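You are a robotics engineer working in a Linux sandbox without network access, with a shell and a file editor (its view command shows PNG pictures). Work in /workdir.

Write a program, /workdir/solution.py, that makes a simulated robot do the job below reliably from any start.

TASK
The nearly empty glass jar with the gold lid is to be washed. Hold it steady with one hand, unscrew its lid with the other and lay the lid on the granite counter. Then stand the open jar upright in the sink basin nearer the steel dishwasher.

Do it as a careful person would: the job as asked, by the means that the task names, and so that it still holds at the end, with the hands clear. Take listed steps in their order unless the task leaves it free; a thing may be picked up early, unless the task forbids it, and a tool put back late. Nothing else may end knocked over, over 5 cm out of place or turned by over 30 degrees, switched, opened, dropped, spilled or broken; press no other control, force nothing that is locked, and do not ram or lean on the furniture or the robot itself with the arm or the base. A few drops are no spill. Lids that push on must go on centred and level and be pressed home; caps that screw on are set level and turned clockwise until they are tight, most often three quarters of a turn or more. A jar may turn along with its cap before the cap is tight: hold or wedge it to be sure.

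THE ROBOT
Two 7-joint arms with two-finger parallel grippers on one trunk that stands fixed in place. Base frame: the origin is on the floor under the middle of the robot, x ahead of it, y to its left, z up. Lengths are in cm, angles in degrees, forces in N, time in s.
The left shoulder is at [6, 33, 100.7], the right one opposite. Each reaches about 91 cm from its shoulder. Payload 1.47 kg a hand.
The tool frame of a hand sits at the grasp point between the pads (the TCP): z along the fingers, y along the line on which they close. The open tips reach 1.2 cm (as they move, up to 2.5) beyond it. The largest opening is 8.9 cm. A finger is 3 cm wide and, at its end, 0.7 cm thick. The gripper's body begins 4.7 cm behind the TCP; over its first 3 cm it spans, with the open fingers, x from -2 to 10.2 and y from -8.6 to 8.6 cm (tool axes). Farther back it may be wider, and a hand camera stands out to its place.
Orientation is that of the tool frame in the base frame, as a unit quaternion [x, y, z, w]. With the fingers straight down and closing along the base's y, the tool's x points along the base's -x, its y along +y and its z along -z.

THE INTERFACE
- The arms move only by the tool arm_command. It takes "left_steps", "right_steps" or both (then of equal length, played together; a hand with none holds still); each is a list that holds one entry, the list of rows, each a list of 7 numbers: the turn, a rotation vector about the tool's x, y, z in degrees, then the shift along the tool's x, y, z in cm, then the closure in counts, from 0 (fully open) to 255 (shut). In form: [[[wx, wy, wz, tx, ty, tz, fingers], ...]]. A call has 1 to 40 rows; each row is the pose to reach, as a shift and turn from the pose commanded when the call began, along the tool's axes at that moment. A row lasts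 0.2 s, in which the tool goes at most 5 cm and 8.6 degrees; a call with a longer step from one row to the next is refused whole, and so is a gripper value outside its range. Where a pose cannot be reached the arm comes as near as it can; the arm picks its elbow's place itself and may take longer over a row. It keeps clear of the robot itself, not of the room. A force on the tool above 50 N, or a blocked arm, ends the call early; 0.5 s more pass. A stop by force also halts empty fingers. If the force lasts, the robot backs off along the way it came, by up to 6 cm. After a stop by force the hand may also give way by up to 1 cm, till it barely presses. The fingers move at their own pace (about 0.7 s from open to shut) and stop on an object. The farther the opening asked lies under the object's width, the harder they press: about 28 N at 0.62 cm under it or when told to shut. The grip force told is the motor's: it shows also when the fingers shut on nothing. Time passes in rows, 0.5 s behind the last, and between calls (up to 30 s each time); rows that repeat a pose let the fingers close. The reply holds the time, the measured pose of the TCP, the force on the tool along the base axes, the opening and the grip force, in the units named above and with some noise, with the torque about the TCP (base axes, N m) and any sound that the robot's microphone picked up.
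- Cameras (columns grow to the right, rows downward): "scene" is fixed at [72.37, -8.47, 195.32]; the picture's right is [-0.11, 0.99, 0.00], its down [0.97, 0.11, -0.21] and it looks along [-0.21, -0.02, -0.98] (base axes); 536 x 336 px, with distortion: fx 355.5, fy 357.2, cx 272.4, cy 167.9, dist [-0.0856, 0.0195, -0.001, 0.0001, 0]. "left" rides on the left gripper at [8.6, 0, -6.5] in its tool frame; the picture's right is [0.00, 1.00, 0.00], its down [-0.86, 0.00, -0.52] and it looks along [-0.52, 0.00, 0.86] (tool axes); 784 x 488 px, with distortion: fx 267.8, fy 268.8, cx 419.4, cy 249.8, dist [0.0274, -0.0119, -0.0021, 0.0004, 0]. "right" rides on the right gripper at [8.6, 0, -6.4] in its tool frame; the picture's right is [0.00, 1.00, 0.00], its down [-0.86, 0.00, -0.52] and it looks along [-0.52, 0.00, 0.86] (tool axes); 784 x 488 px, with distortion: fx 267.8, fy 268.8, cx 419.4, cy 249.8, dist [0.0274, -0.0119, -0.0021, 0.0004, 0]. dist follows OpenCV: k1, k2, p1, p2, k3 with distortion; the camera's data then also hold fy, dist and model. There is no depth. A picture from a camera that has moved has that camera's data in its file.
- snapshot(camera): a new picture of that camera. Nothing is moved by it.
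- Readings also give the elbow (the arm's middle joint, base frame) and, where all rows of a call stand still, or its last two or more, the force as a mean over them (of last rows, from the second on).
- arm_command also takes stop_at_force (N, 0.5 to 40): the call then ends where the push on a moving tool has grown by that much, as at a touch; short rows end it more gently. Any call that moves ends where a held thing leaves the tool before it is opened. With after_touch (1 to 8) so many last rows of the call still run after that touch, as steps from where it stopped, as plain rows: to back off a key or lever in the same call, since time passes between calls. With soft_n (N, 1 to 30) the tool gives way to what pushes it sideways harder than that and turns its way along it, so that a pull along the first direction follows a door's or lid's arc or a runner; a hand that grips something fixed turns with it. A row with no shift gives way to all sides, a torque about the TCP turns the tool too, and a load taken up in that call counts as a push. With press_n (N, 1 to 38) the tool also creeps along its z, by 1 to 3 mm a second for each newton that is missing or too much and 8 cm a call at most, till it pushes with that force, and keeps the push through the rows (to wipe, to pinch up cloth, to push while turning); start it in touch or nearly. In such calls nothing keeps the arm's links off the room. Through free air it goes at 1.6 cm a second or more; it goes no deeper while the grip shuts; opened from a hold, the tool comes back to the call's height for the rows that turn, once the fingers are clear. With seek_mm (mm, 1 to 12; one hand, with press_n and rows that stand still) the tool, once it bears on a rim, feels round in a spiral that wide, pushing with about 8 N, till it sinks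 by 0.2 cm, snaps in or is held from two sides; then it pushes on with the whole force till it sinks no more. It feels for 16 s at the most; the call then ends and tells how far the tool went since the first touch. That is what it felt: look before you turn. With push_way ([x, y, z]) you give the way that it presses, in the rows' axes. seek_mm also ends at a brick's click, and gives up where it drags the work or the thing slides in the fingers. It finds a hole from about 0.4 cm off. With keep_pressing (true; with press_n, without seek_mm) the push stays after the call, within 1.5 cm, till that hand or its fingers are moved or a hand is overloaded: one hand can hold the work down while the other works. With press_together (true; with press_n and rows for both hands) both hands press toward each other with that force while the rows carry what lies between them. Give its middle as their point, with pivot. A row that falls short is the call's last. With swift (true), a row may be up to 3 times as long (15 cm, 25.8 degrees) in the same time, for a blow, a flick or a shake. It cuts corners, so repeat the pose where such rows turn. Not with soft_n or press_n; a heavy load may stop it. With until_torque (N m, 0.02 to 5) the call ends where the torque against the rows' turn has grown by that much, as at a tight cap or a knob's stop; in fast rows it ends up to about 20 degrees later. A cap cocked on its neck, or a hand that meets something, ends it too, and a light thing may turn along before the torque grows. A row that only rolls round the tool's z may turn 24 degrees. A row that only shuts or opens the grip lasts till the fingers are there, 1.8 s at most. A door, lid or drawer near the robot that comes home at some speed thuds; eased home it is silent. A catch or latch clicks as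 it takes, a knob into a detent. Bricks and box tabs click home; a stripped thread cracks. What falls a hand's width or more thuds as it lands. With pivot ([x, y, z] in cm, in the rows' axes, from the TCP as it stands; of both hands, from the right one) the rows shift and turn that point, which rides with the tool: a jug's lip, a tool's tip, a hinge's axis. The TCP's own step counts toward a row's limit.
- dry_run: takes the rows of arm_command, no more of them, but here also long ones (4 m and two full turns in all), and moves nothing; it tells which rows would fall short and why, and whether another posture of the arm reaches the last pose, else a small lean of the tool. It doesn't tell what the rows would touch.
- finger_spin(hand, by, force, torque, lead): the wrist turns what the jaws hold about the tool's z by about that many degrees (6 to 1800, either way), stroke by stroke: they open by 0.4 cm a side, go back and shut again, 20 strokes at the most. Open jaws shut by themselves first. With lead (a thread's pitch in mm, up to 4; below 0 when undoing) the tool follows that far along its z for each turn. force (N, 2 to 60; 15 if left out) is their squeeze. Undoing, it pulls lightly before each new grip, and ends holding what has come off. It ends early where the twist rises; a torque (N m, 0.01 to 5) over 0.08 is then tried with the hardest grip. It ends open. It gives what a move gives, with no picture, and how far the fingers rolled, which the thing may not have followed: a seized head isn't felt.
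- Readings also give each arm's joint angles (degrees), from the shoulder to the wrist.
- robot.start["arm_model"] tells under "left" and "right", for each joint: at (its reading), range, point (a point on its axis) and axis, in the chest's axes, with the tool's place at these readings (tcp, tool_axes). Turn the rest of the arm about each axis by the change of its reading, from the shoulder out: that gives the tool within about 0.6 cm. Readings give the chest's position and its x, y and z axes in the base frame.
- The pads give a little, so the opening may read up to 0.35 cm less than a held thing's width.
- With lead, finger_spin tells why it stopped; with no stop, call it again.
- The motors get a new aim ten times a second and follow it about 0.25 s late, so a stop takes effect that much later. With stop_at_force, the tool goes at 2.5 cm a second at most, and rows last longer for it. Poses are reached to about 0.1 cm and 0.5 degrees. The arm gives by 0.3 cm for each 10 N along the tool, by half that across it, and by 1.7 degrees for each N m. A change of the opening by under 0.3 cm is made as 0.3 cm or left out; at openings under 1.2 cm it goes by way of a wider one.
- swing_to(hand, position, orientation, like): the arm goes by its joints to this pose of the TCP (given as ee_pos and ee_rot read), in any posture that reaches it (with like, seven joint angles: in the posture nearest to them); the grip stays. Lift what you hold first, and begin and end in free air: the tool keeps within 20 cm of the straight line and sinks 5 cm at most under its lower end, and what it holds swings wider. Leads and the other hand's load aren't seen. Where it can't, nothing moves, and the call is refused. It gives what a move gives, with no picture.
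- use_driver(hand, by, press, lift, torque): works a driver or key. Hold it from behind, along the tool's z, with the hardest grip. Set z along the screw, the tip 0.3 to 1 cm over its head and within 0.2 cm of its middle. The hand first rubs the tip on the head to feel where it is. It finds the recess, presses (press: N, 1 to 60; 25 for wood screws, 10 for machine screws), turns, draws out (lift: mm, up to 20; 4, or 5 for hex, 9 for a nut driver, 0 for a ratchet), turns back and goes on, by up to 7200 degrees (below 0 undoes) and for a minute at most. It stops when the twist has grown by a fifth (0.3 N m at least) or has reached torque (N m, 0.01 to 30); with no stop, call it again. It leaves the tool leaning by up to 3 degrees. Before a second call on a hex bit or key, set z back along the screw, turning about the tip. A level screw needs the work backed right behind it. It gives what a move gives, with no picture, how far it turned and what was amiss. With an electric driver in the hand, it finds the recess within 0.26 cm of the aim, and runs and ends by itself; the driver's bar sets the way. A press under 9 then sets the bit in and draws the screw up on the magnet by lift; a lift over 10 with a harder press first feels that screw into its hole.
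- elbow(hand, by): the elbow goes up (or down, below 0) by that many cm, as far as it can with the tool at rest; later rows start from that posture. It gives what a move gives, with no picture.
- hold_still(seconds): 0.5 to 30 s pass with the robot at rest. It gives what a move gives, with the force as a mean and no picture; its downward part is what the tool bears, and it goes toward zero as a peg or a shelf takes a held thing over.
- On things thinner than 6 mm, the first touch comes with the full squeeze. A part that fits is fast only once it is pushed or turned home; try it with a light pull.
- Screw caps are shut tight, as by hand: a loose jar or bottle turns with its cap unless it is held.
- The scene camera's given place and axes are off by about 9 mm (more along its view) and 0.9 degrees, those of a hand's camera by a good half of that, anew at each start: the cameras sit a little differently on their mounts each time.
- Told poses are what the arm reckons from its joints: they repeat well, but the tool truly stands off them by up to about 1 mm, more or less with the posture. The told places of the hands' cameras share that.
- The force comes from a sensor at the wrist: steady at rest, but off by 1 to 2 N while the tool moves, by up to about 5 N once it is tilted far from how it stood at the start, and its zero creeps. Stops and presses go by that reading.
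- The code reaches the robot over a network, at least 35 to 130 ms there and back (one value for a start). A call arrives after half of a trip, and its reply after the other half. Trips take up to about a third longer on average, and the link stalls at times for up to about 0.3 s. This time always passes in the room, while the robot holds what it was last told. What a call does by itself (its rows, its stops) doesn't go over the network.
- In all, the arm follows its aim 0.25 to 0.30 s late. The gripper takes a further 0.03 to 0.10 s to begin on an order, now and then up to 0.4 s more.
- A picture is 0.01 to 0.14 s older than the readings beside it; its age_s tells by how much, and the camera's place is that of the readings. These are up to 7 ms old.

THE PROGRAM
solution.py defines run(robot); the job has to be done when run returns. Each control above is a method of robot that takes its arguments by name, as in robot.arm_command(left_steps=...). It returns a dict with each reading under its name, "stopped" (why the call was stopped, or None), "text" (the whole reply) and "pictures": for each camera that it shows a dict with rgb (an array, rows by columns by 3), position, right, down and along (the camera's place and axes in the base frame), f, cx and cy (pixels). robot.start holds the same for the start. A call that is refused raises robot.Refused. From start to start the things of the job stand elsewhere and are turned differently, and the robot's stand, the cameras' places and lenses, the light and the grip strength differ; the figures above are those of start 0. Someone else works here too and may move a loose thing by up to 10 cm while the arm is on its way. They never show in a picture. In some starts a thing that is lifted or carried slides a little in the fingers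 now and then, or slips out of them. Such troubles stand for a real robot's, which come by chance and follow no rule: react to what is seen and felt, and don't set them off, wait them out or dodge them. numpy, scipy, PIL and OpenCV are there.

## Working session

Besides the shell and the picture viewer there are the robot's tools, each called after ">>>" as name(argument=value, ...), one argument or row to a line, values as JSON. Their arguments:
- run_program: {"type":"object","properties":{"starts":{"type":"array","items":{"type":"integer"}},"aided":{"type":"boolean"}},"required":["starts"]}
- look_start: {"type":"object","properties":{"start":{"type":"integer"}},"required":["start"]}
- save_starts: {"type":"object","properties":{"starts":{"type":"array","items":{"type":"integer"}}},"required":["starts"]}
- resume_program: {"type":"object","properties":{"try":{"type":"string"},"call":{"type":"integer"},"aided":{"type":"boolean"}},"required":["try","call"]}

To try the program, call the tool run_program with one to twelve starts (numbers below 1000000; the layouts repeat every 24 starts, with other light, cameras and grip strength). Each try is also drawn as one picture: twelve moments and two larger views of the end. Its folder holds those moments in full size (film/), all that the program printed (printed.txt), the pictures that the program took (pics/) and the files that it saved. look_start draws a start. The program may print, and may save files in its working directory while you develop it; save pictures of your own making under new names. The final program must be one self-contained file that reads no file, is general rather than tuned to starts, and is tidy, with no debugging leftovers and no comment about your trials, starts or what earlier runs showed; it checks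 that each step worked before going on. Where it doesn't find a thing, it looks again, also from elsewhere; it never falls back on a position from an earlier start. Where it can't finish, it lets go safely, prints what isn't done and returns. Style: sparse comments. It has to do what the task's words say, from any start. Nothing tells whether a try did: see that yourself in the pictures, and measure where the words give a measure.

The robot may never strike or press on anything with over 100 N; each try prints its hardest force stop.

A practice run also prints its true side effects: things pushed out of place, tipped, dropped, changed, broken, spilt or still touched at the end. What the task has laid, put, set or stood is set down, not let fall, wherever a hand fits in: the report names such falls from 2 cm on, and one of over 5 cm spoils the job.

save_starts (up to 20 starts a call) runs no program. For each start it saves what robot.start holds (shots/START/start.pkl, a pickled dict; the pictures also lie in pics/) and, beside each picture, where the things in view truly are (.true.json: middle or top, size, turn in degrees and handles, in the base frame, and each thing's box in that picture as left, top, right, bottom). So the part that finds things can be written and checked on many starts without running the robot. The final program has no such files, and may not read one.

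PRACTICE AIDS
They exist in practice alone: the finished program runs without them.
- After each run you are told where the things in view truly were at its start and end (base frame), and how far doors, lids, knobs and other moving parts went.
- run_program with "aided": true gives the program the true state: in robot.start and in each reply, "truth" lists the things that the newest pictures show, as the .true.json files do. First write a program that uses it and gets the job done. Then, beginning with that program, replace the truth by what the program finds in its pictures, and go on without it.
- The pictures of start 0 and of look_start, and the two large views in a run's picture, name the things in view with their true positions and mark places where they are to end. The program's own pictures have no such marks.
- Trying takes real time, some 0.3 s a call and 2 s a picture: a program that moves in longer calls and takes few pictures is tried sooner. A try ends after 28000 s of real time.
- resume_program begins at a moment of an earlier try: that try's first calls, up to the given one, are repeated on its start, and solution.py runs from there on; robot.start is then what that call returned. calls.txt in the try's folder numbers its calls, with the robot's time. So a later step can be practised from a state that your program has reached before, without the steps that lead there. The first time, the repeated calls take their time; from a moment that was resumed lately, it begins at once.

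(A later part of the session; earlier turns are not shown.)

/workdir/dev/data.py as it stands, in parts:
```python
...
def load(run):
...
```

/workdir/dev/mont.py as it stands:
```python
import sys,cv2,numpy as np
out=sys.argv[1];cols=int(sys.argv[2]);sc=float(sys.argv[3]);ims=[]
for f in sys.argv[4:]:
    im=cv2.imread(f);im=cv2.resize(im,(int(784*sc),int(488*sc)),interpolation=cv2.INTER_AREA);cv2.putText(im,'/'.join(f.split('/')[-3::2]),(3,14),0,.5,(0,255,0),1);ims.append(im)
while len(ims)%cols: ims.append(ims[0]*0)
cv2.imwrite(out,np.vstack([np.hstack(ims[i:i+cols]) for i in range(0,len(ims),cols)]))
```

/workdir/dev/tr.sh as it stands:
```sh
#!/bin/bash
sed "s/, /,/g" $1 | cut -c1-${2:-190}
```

```bash
cd /workdir; dev/tr.sh runs/017_start41/trace.txt 230 | sed -n '73,92p;104,112p' | sed 's/<stand_in_sink//; s/ l\[[^]]*\]//'; echo; dev/tr.sh runs/017_start42/trace.txt 330 | sed -n '60,82p' | sed 's/ F \[[^]]*\]//'
```

```text
73 open_jar l 115.5 [56.4,-23.4,105.3] F [-0.9,-0.2,0.1] 8.87 j[57.7,-24.7,97.1]  q [49,38,-2,59,1,54,0]
74 look<open_jar l j[57.7,-24.7,97.1]
75 take_from_above l 116.7 [57.1,-24.2,104.8] F [-1.0,-0.2,0.4] 8.87 j[57.7,-24.7,97.1]  q [49,42,-2,54,1,56,0]
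76 take_from_above l 119.7 [57.5,-24.6,99.3] F [-0.8,0.1,0.4] 8.87 j[57.7,-24.7,97.1]  q [49,43,-1,61,1,48,0]
77 grasp<take_from_above l 120.9 [57.5,-24.6,99.3] F [-0.7,0.5,0.5] 7.04 j[57.7,-24.8,97.2]  q [49,43,-1,61,1,48,0]
78 carry<carry_to_sink l 122.2 [57.5,-24.6,102.3] F [-0.9,-0.2,-1.2] 7.04 j[57.7,-24.8,100.1]  q [49,43,-1,56,0,53,0]
79 carry<carry_to_sink l 123.6 [60.4,-20.6,102.3] F [-1.0,-0.3,-1.7] 7.04 j[60.7,-20.7,100.1]  q [46,40,-2,61,1,51,0]
80 carry<carry_to_sink l 125.3 [63.2,-17.0,103.5] F [-1.6,-0.6,1.7] 0.0 j[65.4,-19.5,97.8]37 the held thing left the tool; the commanded p q [42,38,-2,63,2,50,-1]
81 release<set_down<carry_to_sink l 126.7 [63.2,-16.9,103.4] F [-1.2,0.0,0.3] 8.87 j[69.6,-22.0,95.1]90  q [42,38,-2,63,2,50,-1]
82 open_jar l 127.9 [61.8,-15.6,105.2] F [-1.1,-0.2,0.2] 8.87 j[69.6,-22.0,95.1]90  q [43,34,-2,67,2,51,-1]
83 look<open_jar l j[69.6,-22.0,95.1]90
84 open_jar l 129.7 [57.3,-11.7,111.2] F [-1.1,-0.4,0.3] 8.87 j[69.6,-22.0,95.1]90  q [43,12,-2,95,1,32,-1]
85 look<open_jar l j[69.6,-22.0,95.1]90
86 open_jar l 131.3 [52.7,-7.8,115.2] F [-1.3,-0.3,0.5] 8.87 j[69.6,-22.0,95.1]90  q [43,-4,-2,114,-1,19,0]
87 look<open_jar l j[69.6,-22.0,95.1]90
88 travel<park<open_jar l 132.7 [51.2,-6.4,118.9] F [-1.3,-0.3,0.7] 8.87 j[69.6,-22.0,95.1]90  q [43,-8,-2,113,-1,25,0]
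89 travel<park<open_jar l 134.8 [52.1,17.9,119.0] F [-1.4,-0.5,0.5] 8.87 j[69.6,-22.0,95.1]90  q [22,-30,-2,132,-17,30,21]
90 travel<look_around<search r 136.0 [55.6,-40.5,117.0] F [0.3,0.0,0.2] 8.87 j[69.6,-22.0,95.1]90  q [-18,-13,1,107,22,64,-48]
91 travel<look_around<search r 137.5 [56.0,-30.0,117.0] F [-0.1,-0.1,-0.3] 8.87 j[69.6,-22.0,95.1]90  q [16,-5,-26,97,32,79,-79]
92 look<look_around<search r j[69.6,-22.0,95.1]90
104 release<set_down<let_go l 154.1 [52.0,18.0,119.0] F [-1.3,-0.2,0.3] 8.87 j[69.6,-22.0,95.1]90  q [22,-31,-2,132,-17,30,21]
105 travel<line_up l 155.6 [45.1,-1.2,117.3] F [-1.1,0.2,0.2] 8.87 j[69.6,-22.0,95.1]90  q [39,-12,2,106,0,58,0]
106 open_jar l 158.2 [59.3,-12.4,108.4] F [-7.3,16.1,6.0] 8.87 j[69.6,-22.0,95.1]90  left hand out of reach,approached as far as the arm can: row 10 (row 10: the arm would meet the other arm; short
107 release<set_down<let_go r 159.1 [59.5,-19.4,118.3] F [6.5,-15.6,-6.3] 8.57 j[69.6,-22.0,95.1]90  q [17,-17,0,123,-34,26,42]
108 release<set_down<let_go l 159.9 [59.3,-12.4,108.5] F [-7.3,15.7,6.6] 8.87 j[69.6,-22.0,95.1]90  q [38,20,3,84,0,43,-1]
109 travel<line_up l 161.5 [51.7,-7.1,117.1] F [-1.2,0.1,0.2] 8.87 j[69.6,-22.0,95.1]90  q [38,5,3,88,-1,59,1]
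110 release<set_down<let_go r 162.3 [59.0,-18.0,119.0] F [0.2,0.2,-0.1] 8.87 j[69.6,-22.0,95.1]90  q [17,-18,1,123,-36,25,44]
111 release<set_down<let_go l 163.1 [51.7,-7.1,117.0] F [-1.2,0.0,0.3] 8.87 j[69.6,-22.0,95.1]90  q [38,5,3,88,-1,59,1]

60 set_down<lay_lid<take_lid_off r 94.1 [64.5,-33.7,93.6] 6.02 j[58.5,-19.5,97.2] l[64.3,-33.7,92.8] TOUCH q [-24,26,29,91,-13,67,13]
61 release<set_down<lay_lid r 95.3 [64.5,-33.7,93.6] 8.9 j[58.5,-19.5,97.2] l[64.4,-33.7,92.2]  q [-24,26,29,91,-13,67,13]
62 rise<watch<take_lid_off r 96.9 [64.5,-33.8,107.5] 8.9 j[58.5,-19.5,97.2] l[64.4,-33.7,92.2]  q [-20,25,28,69,-12,89,11]
63 travel<watch<take_lid_off r 98.2 [64.5,-33.7,116.4] 8.9 j[58.5,-19.5,97.2] l[64.4,-33.7,92.2]  right hand out of reach,approached as far as the arm can: row 3 (row 3: the arm is stretched; short by 1.0 cm and 0.0 degrees) q [-7,41,23,25,-17,115,9]
64 release<set_down<let_go r 99.1 [64.4,-33.7,116.3] 8.9 j[58.5,-19.5,97.1] l[64.4,-33.7,92.2]  q [-7,41,23,25,-16,116,8]
65 set_down<let_go l 100.2 [58.1,-19.1,97.9] 6.94 j[58.5,-19.5,97.1] l[64.4,-33.7,92.2] TOUCH q [45,46,0,104,0,-57,0]
66 release<set_down<let_go l 101.2 [58.1,-19.1,97.9] 8.9 j[58.5,-19.5,97.1] l[64.4,-33.7,92.2]  q [45,46,0,104,0,-57,0]
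67 rise<let_go l 102.6 [58.1,-19.2,107.4] 8.9 j[58.5,-19.5,97.1] l[64.4,-33.7,92.2]  q [44,34,1,106,0,-46,0]
68 travel<watch<steady r 105.1 [55.7,-35.5,117.4] 8.9 j[58.5,-19.5,97.1] l[64.4,-33.7,92.2]  q [-13,-15,2,108,20,63,-41]
69 watch<steady<hold_jar r 106.3 [55.7,-35.5,112.4] 8.9 j[58.5,-19.5,97.1] l[64.4,-33.7,92.2]  q [-12,-15,2,117,21,55,-43]
70 travel<line_up<steady l 108.1 [48.4,-9.5,117.4] 8.9 j[58.5,-19.5,97.1] l[64.4,-33.7,92.2]  q [43,0,2,135,0,-42,0]
71 travel<line_up<steady l 109.7 [42.7,-3.9,117.4] 8.9 j[58.5,-19.5,97.1] l[64.4,-33.7,92.2]  q [45,-25,0,142,-2,-2,2]
72 look<jar_stays<steady r j[58.5,-19.5,97.1] l[64.4,-33.7,92.2]
73 travel<look_around<search r 111.2 [55.6,-35.5,117.0] 8.9 j[58.5,-19.5,97.1] l[64.4,-33.7,92.2]  q [-12,-15,2,109,20,62,-41]
74 travel<look_around<search r 112.7 [56.0,-30.0,117.0] 8.9 j[58.5,-19.5,97.1] l[64.4,-33.7,92.2]  q [16,-5,-26,97,32,79,-79]
75 look<look_around<search r j[58.5,-19.5,97.1] l[64.4,-33.7,92.2]
76 travel<look_around<search r 115.6 [52.0,-28.0,116.0] 8.9 j[58.5,-19.5,97.1] l[64.4,-33.7,92.2]  q [7,-36,0,144,-18,18,21]
77 look<look_around<search r j[58.5,-19.5,97.1] l[64.4,-33.7,92.2]
78 travel<park<steady l 117.3 [52.0,18.1,119.1] 8.9 j[58.5,-19.5,97.1] l[64.4,-33.7,92.2]  q [21,-31,-1,132,-16,30,20]
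79 travel<line_up<fetch r 119.3 [52.9,-10.8,117.4] 8.9 j[58.5,-19.5,97.1] l[64.4,-33.7,92.2]  q [25,-25,0,140,0,3,0]
80 fetch<hold_jar r 122.0 [41.6,-16.1,107.4] 8.9 j[58.5,-19.5,97.1] l[64.4,-33.7,92.2]  q [25,-50,0,172,0,-3,1]
81 look<jar_stays<fetch r j[58.5,-19.5,97.1] l[64.4,-33.7,92.2]
82 travel<look_around<search r 123.5 [41.5,-16.1,117.1] 8.9 j[58.5,-19.5,97.1] l[64.4,-33.7,92.2]  q [25,-55,0,158,0,16,0]
```

View /workdir/runs/017_start41/film.png

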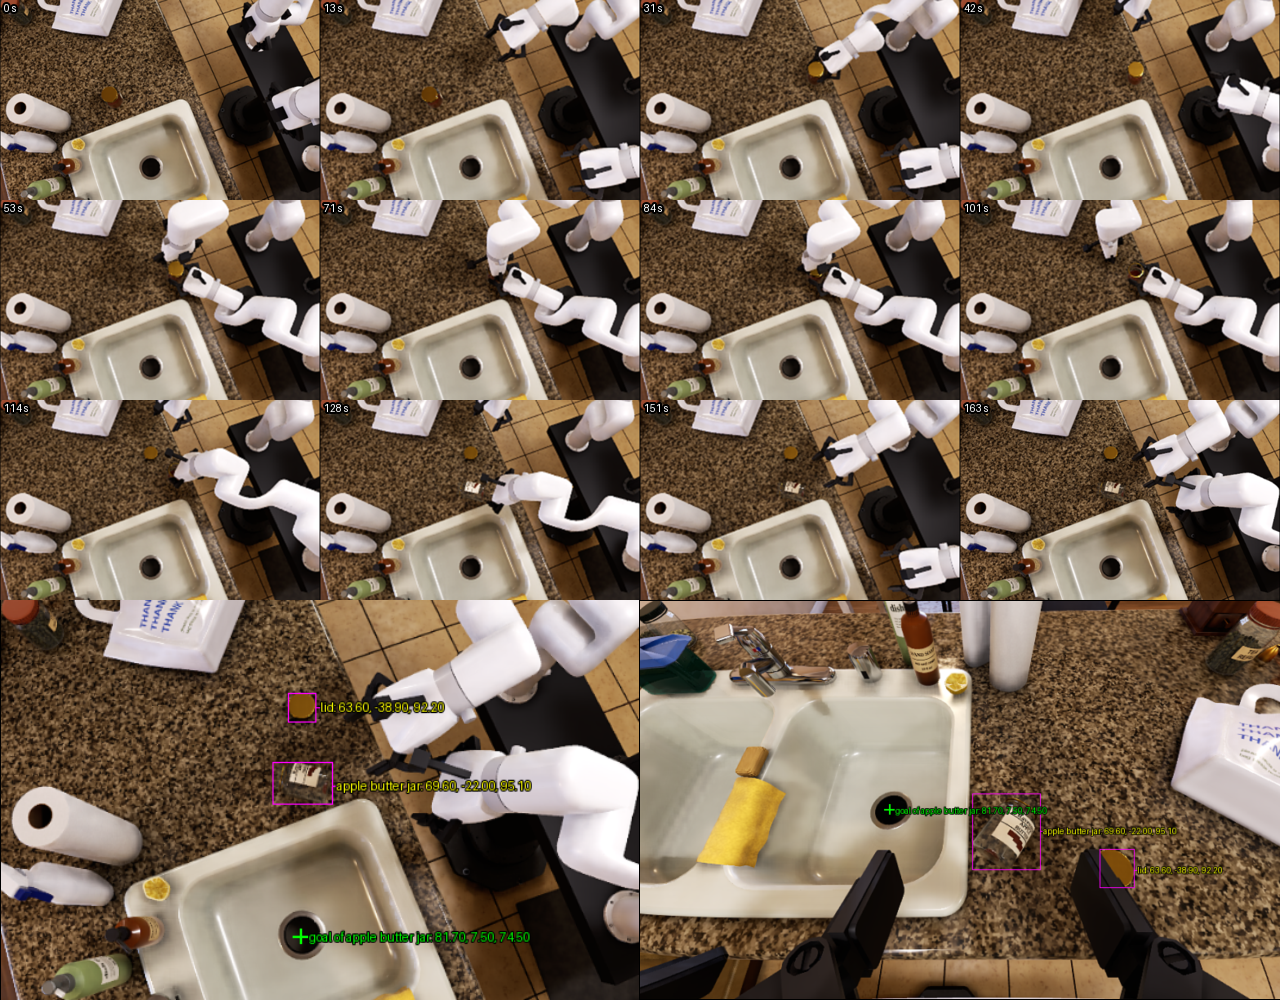

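```bash
cd /workdir; ls runs/017_start41/pics/*.png | tail -9; python3 dev/mont.py dev/m.png 3 0.8 $(ls runs/017_start41/pics/*.png | tail -9 | sed -n '1,2p;4,7p'); python3 -c "
import json
L=json.load(open('runs/017_start41/log.json'));print([t for t in L[-1]['truth'] if 'jar' in t['name']])"
```

```text
runs/017_start41/pics/104_left.png
runs/017_start41/pics/106_left.png
runs/017_start41/pics/108_left.png
runs/017_start41/pics/114_right.png
runs/017_start41/pics/116_right.png
runs/017_start41/pics/119_right.png
runs/017_start41/pics/121_right.png
runs/017_start41/pics/123_right.png
runs/017_start41/pics/126_right.png
[{'name': 'apple butter jar', 'centre': [69.6, -22.0, 95.1], 'size': [7.2, 7.2, 11.3], 'yaw': -124.0, 'tilt': 90, 'foot_top_z': [90.0, 100.2]}]
```

View /workdir/dev/m.png

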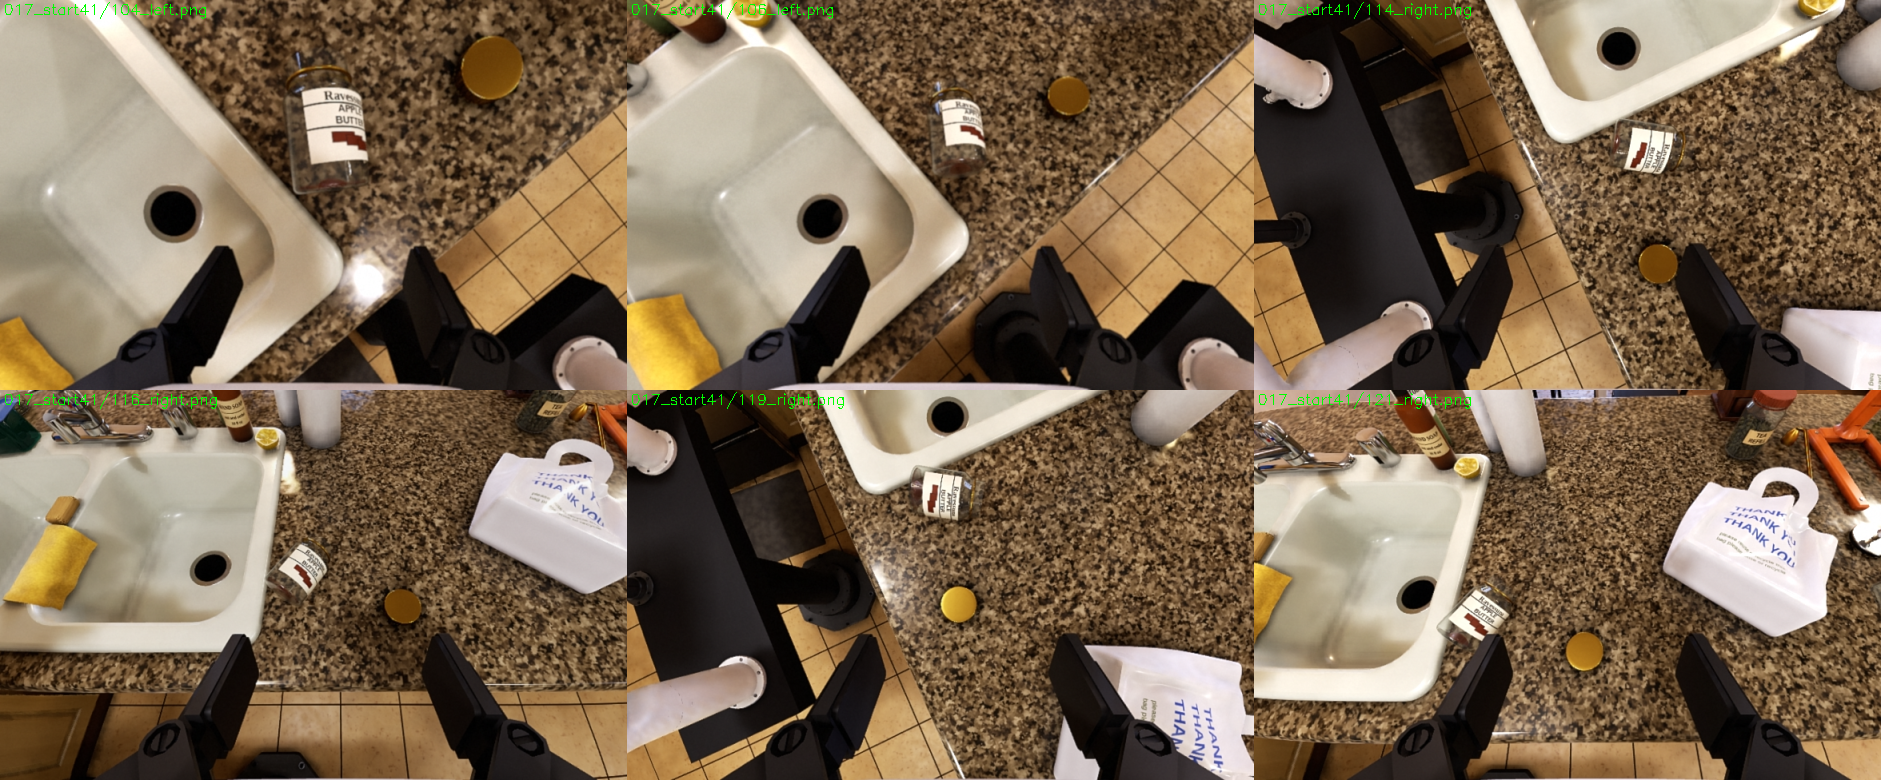

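```bash
cd /workdir && wc dev/core.py dev/wrap.py && sed -n 1,420p dev/core.py
```

```text
  737  3609 31723 dev/core.py
   26   207  1795 dev/wrap.py
  763  3816 33518 total
"""Unscrews the gold-lidded jar, lays its lid on the counter and stands the jar in the sink.

The right hand brings the jar to a spot that both arms reach, the left holds it while the right
takes the lid off, and the left carries it to the basin. Lengths are in cm, angles in degrees.
"""
import itertools

import cv2
import numpy as np
from scipy import ndimage
from scipy.optimize import least_squares
from scipy.spatial.transform import Rotation

UP = np.array([0.0, 0.0, 1.0])
SHOULDER = np.array([6.0, 33.0, 100.7])
OPEN, AJAR, SHUT = 0, 40, 255

USUAL_COUNTER_HEIGHT = 90.0
JAR_HEIGHT, JAR_WIDTH = 11.6, 7.1
LID_HEIGHT, LID_RADIUS = 1.5, 3.05
RING_HEIGHT, RING_RADIUS = 10.0, 2.9
GRIP_HEIGHT, CLEAR_HEIGHT, SWING_HEIGHT = 8.0, 16.0, 26.0
STEEP_REACH = 79.5
SPECKLE_REACH = 1.2

# Places to look at the counter from: position, heading, pitch.
LOOKOUTS = {"right": [((56, -30, 117), 65, 55), ((52, -28, 116), 0, 35)],
            "left": [((56, 6, 117), -45, 45), ((52, 18, 119), -10, 40)]}
LOOKOUT_SHIFTS = np.array([[0, 0, 0], [7, -12, 2], [7, 10, 3]], float)
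FRONTS_LOOKOUT = np.array([36.0, 10.0, 118.0])
NO_FIXES = {"left": np.zeros(6), "right": np.zeros(6)}


class Trouble(Exception):
    """A step that cannot be finished."""


def frame(heading, pitch):
    """The tool pointing along heading and pitch below level, its camera on top."""
    return Rotation.from_euler("ZYZ", [heading, 90 + pitch, 180], degrees=True)


def bearing(origin, point):
    return np.degrees(np.arctan2(point[1] - origin[1], point[0] - origin[0]))


def distance(a, b):
    return np.linalg.norm((a - b)[..., :2], axis=-1)


def at_height(point, z):
    return np.array([point[0], point[1], z])


# ---------------------------------------------------------------- seeing

class View:
    """A picture with its camera; fix is the mount's error (cm, radians) in the camera's axes."""

    def __init__(self, camera, picture, fix=np.zeros(6)):
        self.camera, self.picture = camera, picture
        told = np.array([picture[axis] for axis in ("right", "down", "along")], float)
        self.origin = np.array(picture["position"]) + fix[:3] @ told
        self.axes = Rotation.from_rotvec(fix[3:]).as_matrix() @ told

    def fixed(self, fixes):
        return View(self.camera, self.picture, fixes[self.camera])

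    def project(self, points):
        local = (points - self.origin) @ self.axes.T
        depth = np.maximum(local[..., 2], 1e-3)
        x, y = local[..., 0] / depth, local[..., 1] / depth
        lens = self.picture
        k1, k2, p1, p2, k3 = lens.get("dist", np.zeros(5))
        r2 = x * x + y * y
        gain = 1 + r2 * (k1 + r2 * (k2 + r2 * k3))
        u = (x * gain + 2 * p1 * x * y + p2 * (r2 + 2 * x * x)) * lens["f"] + lens["cx"]
        v = (y * gain + p1 * (r2 + 2 * y * y) + 2 * p2 * x * y) * lens.get("fy", lens["f"]) + lens["cy"]
        return np.where((r2 < 3.6)[..., None], np.stack([u, v], -1), -1e3).astype(np.float32)

    def sample(self, points):
        """Colours (0 to 1) at a 2-D array of points, and which of these lie in the picture."""
        rgb, pixels = self.picture["rgb"], self.project(points)
        seen = ((pixels >= 0) & (pixels <= [rgb.shape[1] - 1, rgb.shape[0] - 1])).all(-1)
        return cv2.remap(rgb, pixels, None, cv2.INTER_LINEAR).astype(np.float32) / 255, seen

    def land(self, rays, z):
        """Where rays, given in the camera's axes, meet the height z."""
        rays = rays @ self.axes
        return (self.origin + rays * (z - self.origin[2]) / rays[:, 2:])[:, :2]


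def grid(box, z, step):
    x, y = np.meshgrid(np.arange(box[0], box[1], step), np.arange(box[2], box[3], step), indexing="ij")
    return np.stack([x, y, np.full(x.shape, z)], -1)


def around(point, reach):
    return point[0] - reach, point[0] + reach, point[1] - reach, point[1] + reach


def peak(scores):
    return np.unravel_index(scores.argmax(), scores.shape)


def largest(mask):
    labels, _ = ndimage.label(mask)
    return labels == 1 + np.bincount(labels.ravel(), minlength=2)[1:].argmax()


def band_mean(values, inner, outer, step):
    """The mean over a circular band round each cell."""
    n = int(outer / step) + 1
    radius = np.hypot(*np.mgrid[-n:n + 1, -n:n + 1]) * step
    kernel = ((radius >= inner) & (radius <= outer)).astype(np.float32)
    return cv2.filter2D(values.astype(np.float32), -1, kernel / kernel.sum())


def ramp(values, low, high):
    return np.clip((values - low) / (high - low), 0, 1)


def hsv(colours):
    return np.moveaxis(cv2.cvtColor(colours, cv2.COLOR_RGB2HSV), -1, 0)


def goldness(colours):
    hue, saturation, value = hsv(colours)
    rich = ramp(saturation, 0.55, 0.8) * ramp(hue, 20, 27) * ramp(value, 0.08, 0.16)
    glaring = ramp(saturation, 0.12, 0.3) * ramp(hue, 38, 44) * ramp(colours[..., 1], 0.72, 0.85)
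    return np.maximum(rich, glaring) * ramp(hue, 75, 65)


def redness(colours):
    hue, saturation, _ = hsv(colours)
    return ramp(np.minimum(hue, 360 - hue), 24, 17) * ramp(saturation, 0.35, 0.55)


def specks(colours, step):
    shade = np.log(colours.mean(-1) + 0.04)
    return np.abs(ndimage.gaussian_filter(shade, 0.15 / step) - ndimage.median_filter(shade, int(1.8 / step) | 1)) > 0.08


def granite(views, plane, step):
    """Where any view shows speckled stone."""
    stone = np.zeros(plane.shape[:2], bool)
    for view in views:
        colours, seen = view.sample(plane)
        stone |= seen & (band_mean(specks(colours, step), 0, SPECKLE_REACH, step) > 0.33)
    return stone


def enamel(views, plane, step):
    """Where any view shows something smooth and pale."""
    white = np.zeros(plane.shape[:2], bool)
    for view in views:
        colours, seen = view.sample(plane)
        _, saturation, value = hsv(colours)
        pale = seen & (saturation < 0.36) & (value > 0.5 * np.percentile(view.picture["rgb"].max(-1), 95) / 255)
        white |= ndimage.binary_opening(pale, np.ones((int(2 / step),) * 2))
    return white


def match_speckle(views, box, z):
    """Pairs of views with the rays under which both see the same specks of granite."""
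    step = 0.15
    plane, sift, features = grid(box, z, step), cv2.SIFT_create(2500), []
    for view in views:
        colours, seen = view.sample(plane)
        grey = (colours.mean(-1) * 255).astype(np.uint8)
        keys = sift.detect(grey, ndimage.binary_erosion(seen, iterations=8).astype(np.uint8))
        keys = [cv2.KeyPoint(*key.pt, key.size, 0, octave=key.octave) for key in {k.pt: k for k in keys}.values()]
        if len(keys) >= 20:
            keys, words = sift.compute(grey, keys)
            places = plane[0, 0] + step * np.array([[key.pt[1] - 0.25, key.pt[0] - 0.25, 0] for key in keys])
            features.append((view, places, words))
    pairs = []
    for (one, places, words), (other, others_places, others_words) in itertools.combinations(features, 2):
        good = [best for best, second in cv2.BFMatcher().knnMatch(words, others_words, k=2)
                if best.distance < 0.75 * second.distance]
        a, b = places[[m.queryIdx for m in good]], others_places[[m.trainIdx for m in good]]
        keep = np.flatnonzero(distance(a, b) < 8)[:250]
        if len(keep) >= 12:
            pairs.append((one, (a[keep] - one.origin) @ one.axes.T, other, (b[keep] - other.origin) @ other.axes.T))
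    return pairs


def calibrate(views):
    """The counter's height and the hand cameras' fixes that make the views agree, or None."""
    pairs = match_speckle(views, (52, 100, -62, -6), USUAL_COUNTER_HEIGHT)
    if not pairs:
        return None
    spread = np.array([0.35] * 3 + [0.006] * 3)

    def fixes(x):
        return {"left": x[1:7] * spread, "right": x[7:] * spread}

    def gaps(x):
        return np.concatenate([one.fixed(fixes(x)).land(a, x[0]) - other.fixed(fixes(x)).land(b, x[0])
                               for one, a, other, b in pairs])

    x = np.r_[USUAL_COUNTER_HEIGHT, np.zeros(12)]
    for tolerance in (1.0, 0.3, 0.1):
        x = least_squares(lambda x: np.r_[gaps(x).ravel(), 0.15 * tolerance ** 0.5 * x[1:]],
                          x, loss="cauchy", f_scale=tolerance).x
    return (x[0], fixes(x)) if (np.linalg.norm(gaps(x), axis=1) < 0.25).sum() > 100 else None


def find_edge(views, counter):
    """The x of the counter's front edge."""
    plane = grid((30, 80, -70, 30), counter, 0.25)
    stone = largest(ndimage.binary_opening(granite(views, plane, 0.25), np.ones((16, 16))))
    columns = stone.any(0)
    return np.median(plane[stone.argmax(0)[columns], 0, 0]) + SPECKLE_REACH if columns.sum() > 100 else None


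def find_sink(views, edge, counter):
    """The sink's outline: front x, right y, left y."""
    plane = grid((edge, edge + 50, -90, 110), counter + 1, 0.5)
    white = largest(ndimage.binary_closing(enamel(views, plane, 0.5), np.ones((1, 21))))
    rows, columns = white[white.any(1)], white.any(0)
    if white.sum() < 9000:
        return None
    ys = plane[0, :, 1]
    return (np.median(plane[white.argmax(0)[columns], 0, 0]),
            np.median(ys[rows.argmax(1)]), np.median(ys[::-1][rows[:, ::-1].argmax(1)]))


def find_dishwasher(views, edge, counter):
    """The y of the wide grey panel among the wooden fronts."""
    z, y = np.mgrid[-60:-20, -120:120]
    fronts = np.stack([np.full(z.shape, edge + 2.5), y, counter + z], -1)
    for view in views:
        colours, seen = view.sample(fronts)
        _, saturation, value = hsv(colours)
        lit = seen & (value > 0.15)
        if view.origin[0] < edge - 15 and lit.any():
            steel = largest(lit & (saturation < np.percentile(saturation[lit], 75) - 0.17))
            if steel.sum() > 1000:
                return y[steel].mean()
    return None


def find_drain(views, box, counter):
    """The point where the views agree on a dark disc in a pale floor."""
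    best, drain = 0.7 * len(views), None
    for z in counter - np.arange(8, 30, 0.5):
        plane, total = grid(box, z, 0.5), 0
        for view in views:
            colours, seen = view.sample(plane)
            shade = colours.mean(-1)
            total += seen * ramp(band_mean(shade, 0, 4, 0.5) / (band_mean(shade, 4.5, 7, 0.5) + 1e-3), 1, 0)
        if total.max() > best:
            best, drain = total.max(), plane[peak(total)]
    return drain


def fit_lid(view, guess):
    """Fits the far side of the lid's top edge: the share of it that fits, and the middle."""
    middle = guess.copy()
    angles = np.radians(np.arange(0, 360, 5))
    spokes = np.c_[np.cos(angles), np.sin(angles), 0 * angles]
    spokes = spokes[spokes @ (middle - view.origin) / (view.origin[2] - middle[2]) > -0.06]
    for reach in (1.5, 0.9):
        radii = LID_RADIUS + np.arange(-reach, reach, 0.04)
        colours, seen = view.sample(middle + spokes[:, None] * radii[:, None])
        fall = -ndimage.gaussian_filter1d(goldness(colours), 3, axis=1, order=1)
        clear = seen.all(1) & (fall.max(1) > 0.025)
        if clear.sum() < 12:
            return 0, middle
        rim = (middle + spokes * radii[fall.argmax(1), None])[clear, :2]
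        middle[:2] = least_squares(lambda c: distance(rim, c) - LID_RADIUS, middle[:2], loss="cauchy", f_scale=0.1).x
    return (np.abs(distance(rim, middle[:2]) - LID_RADIUS) < 0.25).sum() / len(spokes), middle


def find_lid(views, box, top):
    """The middle of a level gold disc of the lid's size at the height top, or None."""
    step = 0.25
    plane, scores = grid(box, top, step), []
    for view in views:
        colours, seen = view.sample(plane)
        gold = goldness(colours)
        inside = band_mean(gold, 0, LID_RADIUS - 0.3, step)
        outside = band_mean(gold, LID_RADIUS + 0.4, LID_RADIUS + 1.4, step)
        smooth = ramp(band_mean(specks(colours, step), 0, LID_RADIUS - 0.7, step), 0.25, 0.1)
        scores.append(seen * smooth * ramp(inside - outside, 0.2, 1))
    total = sum(scores)
    for _ in range(3):
        cell = peak(total)
        fits = [fit_lid(view, plane[cell]) for view, score in zip(views, scores) if score[cell] > 0.15]
        good = [middle for share, middle in fits if share > 0.5]
        if good:
            return np.median(good, axis=0)
        total[distance(plane, plane[cell]) < 4] = 0
    return None


def find_open_jar(views, places):
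    """The foot of the upright open jar, known by the gold ring at its neck over its red residue."""
    step, best, foot = 0.1, 0.28, None
    for view, (box, floor) in itertools.product(views, places):
        plane = grid(box, floor, step)
        gold = goldness(view.sample(plane + UP * RING_HEIGHT)[0])
        inside, ring, outside = (band_mean(gold, RING_RADIUS + off - 0.15, RING_RADIUS + off + 0.15, step)
                                 for off in (-0.7, 0, 0.7))
        residue = band_mean(redness(view.sample(plane + UP)[0]), 0, 2.6, step)
        scores = (ring - (inside + outside) / 2) * ramp(residue, 0.05, 0.25)
        if scores.max() > best:
            best, foot = scores.max(), plane[peak(scores)]
    return foot


# ---------------------------------------------------------------- moving

class Arm:
    def __init__(self, robot, side, readings):
        self.robot, self.side, self.readings = robot, side, readings
        self.sign = 1 if side == "right" else -1
        self.shoulder = SHOULDER * [1, -self.sign, 1]
        self.closure = OPEN
        self.fix = np.zeros(6)
        self.aim = self.measured()

    def measured(self):
        return np.array(self.readings[f"{self.side}_ee_pos"]), Rotation.from_quat(self.readings[f"{self.side}_ee_rot"])

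    @property
    def position(self):
        return self.measured()[0]

    @property
    def opening(self):
        return self.readings[f"{self.side}_opening"]

    @property
    def loaded(self):
        return self.closure == SHUT and self.opening > 1

    def holds(self, width):
        return self.loaded and abs(self.opening - width) < 0.35

    def look(self):
        return View(self.side, self.robot.snapshot(camera=self.side)["pictures"][self.side], self.fix)

    def facing(self, point, back, up, pitch):
        """A pose that points from the shoulder's side at point, back from it and up over it."""
        heading = bearing(self.shoulder, point)
        return point - back * frame(heading, 0).apply(UP) + up * UP, frame(heading, pitch)

    def settle(self, goal, reply):
        """Takes in a reply, keeps track of the commanded pose and tells whether the goal was reached."""
        self.readings.update(reply)
        position, turn = self.measured()
        near = np.linalg.norm(position - goal[0]) < 1 and (turn.inv() * goal[1]).magnitude() < np.radians(3)
        arrived = near and not reply["stopped"]
        self.aim = goal if arrived else (position, turn)
        return arrived

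    def play(self, steps, goal, **guards):
        rows = [[*map(float, step), self.closure] for step in steps]
        reply = self.robot.arm_command(**{f"{self.side}_steps": [rows]}, **guards)
        return self.settle(goal, reply)

    def move(self, position, turn=None, step=3.5, **guards):
        """Goes in a straight line and tells whether it got there."""
        origin, start = self.aim
        turn = start if turn is None else turn
        twist, shift = (start.inv() * turn).as_rotvec(degrees=True), start.inv().apply(position - origin)
        count = min(int(max(np.linalg.norm(twist) / 8.1, np.linalg.norm(shift) / step)) + 1, 39)
        shares = np.minimum(np.arange(1, count + (1 if guards else 2)) / count, 1)
        return self.play(np.outer(shares, np.r_[twist, shift]), (position, turn), **guards)

    def go(self, position, turn=None, step=3.5):
        if not self.move(position, turn, step):
            raise Trouble(f"the {self.side} hand could not get to {np.round(position)}")

    def rise(self, z):
        if self.aim[0][2] < z - 0.5:
            self.go(at_height(self.aim[0], z))

    def travel(self, position, turn):
        """Swings, high over the counter, into an elbow-up posture from which straight moves run freely."""
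        if self.aim[0][2] < position[2] - 3:
            back = max(distance(self.aim[0], self.shoulder) - 60, 0)
            self.go(at_height(self.facing(self.aim[0], back, 0, 0)[0], position[2]))
        heading = bearing(self.shoulder, position)
        pitch = np.degrees(np.arcsin(np.clip(-turn.apply(UP)[2], -1, 1)))
        roll = (frame(heading, pitch).inv() * turn).as_rotvec(degrees=True)[2]
        like = np.array([self.sign * heading, 25, 0, 100, 0, pitch - 15, self.sign * roll])
        try:
            self.settle((position, turn), self.robot.swing_to(hand=self.side, position=position.tolist(),
                                                              orientation=turn.as_quat().tolist(), like=like.tolist()))
        except self.robot.Refused:
            self.go(position, turn)
        if np.linalg.norm(self.position - position) > 2:
            raise Trouble(f"the {self.side} hand could not swing to {np.round(position)}")

    def line_up(self, point, pitch):
        self.travel(*self.facing(point, distance(point, self.shoulder) - 52, SWING_HEIGHT, pitch))

    def fingers(self, closure):
        self.closure = closure
        self.play([np.zeros(6)], self.aim)

    def grasp(self, width):
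        self.fingers(SHUT)
        if not self.holds(width):
            self.release()
        return self.loaded

    def release(self, closure=OPEN):
        for _ in range(3):
            self.fingers(closure)
            if self.opening > 7.35:
                return
        raise Trouble(f"the {self.side} fingers do not open")

    def carry(self, position, turn=None):
        """Moves in short legs and halts as soon as the load leaves its place in the fingers."""
        (origin, start), width = self.aim, self.opening
```

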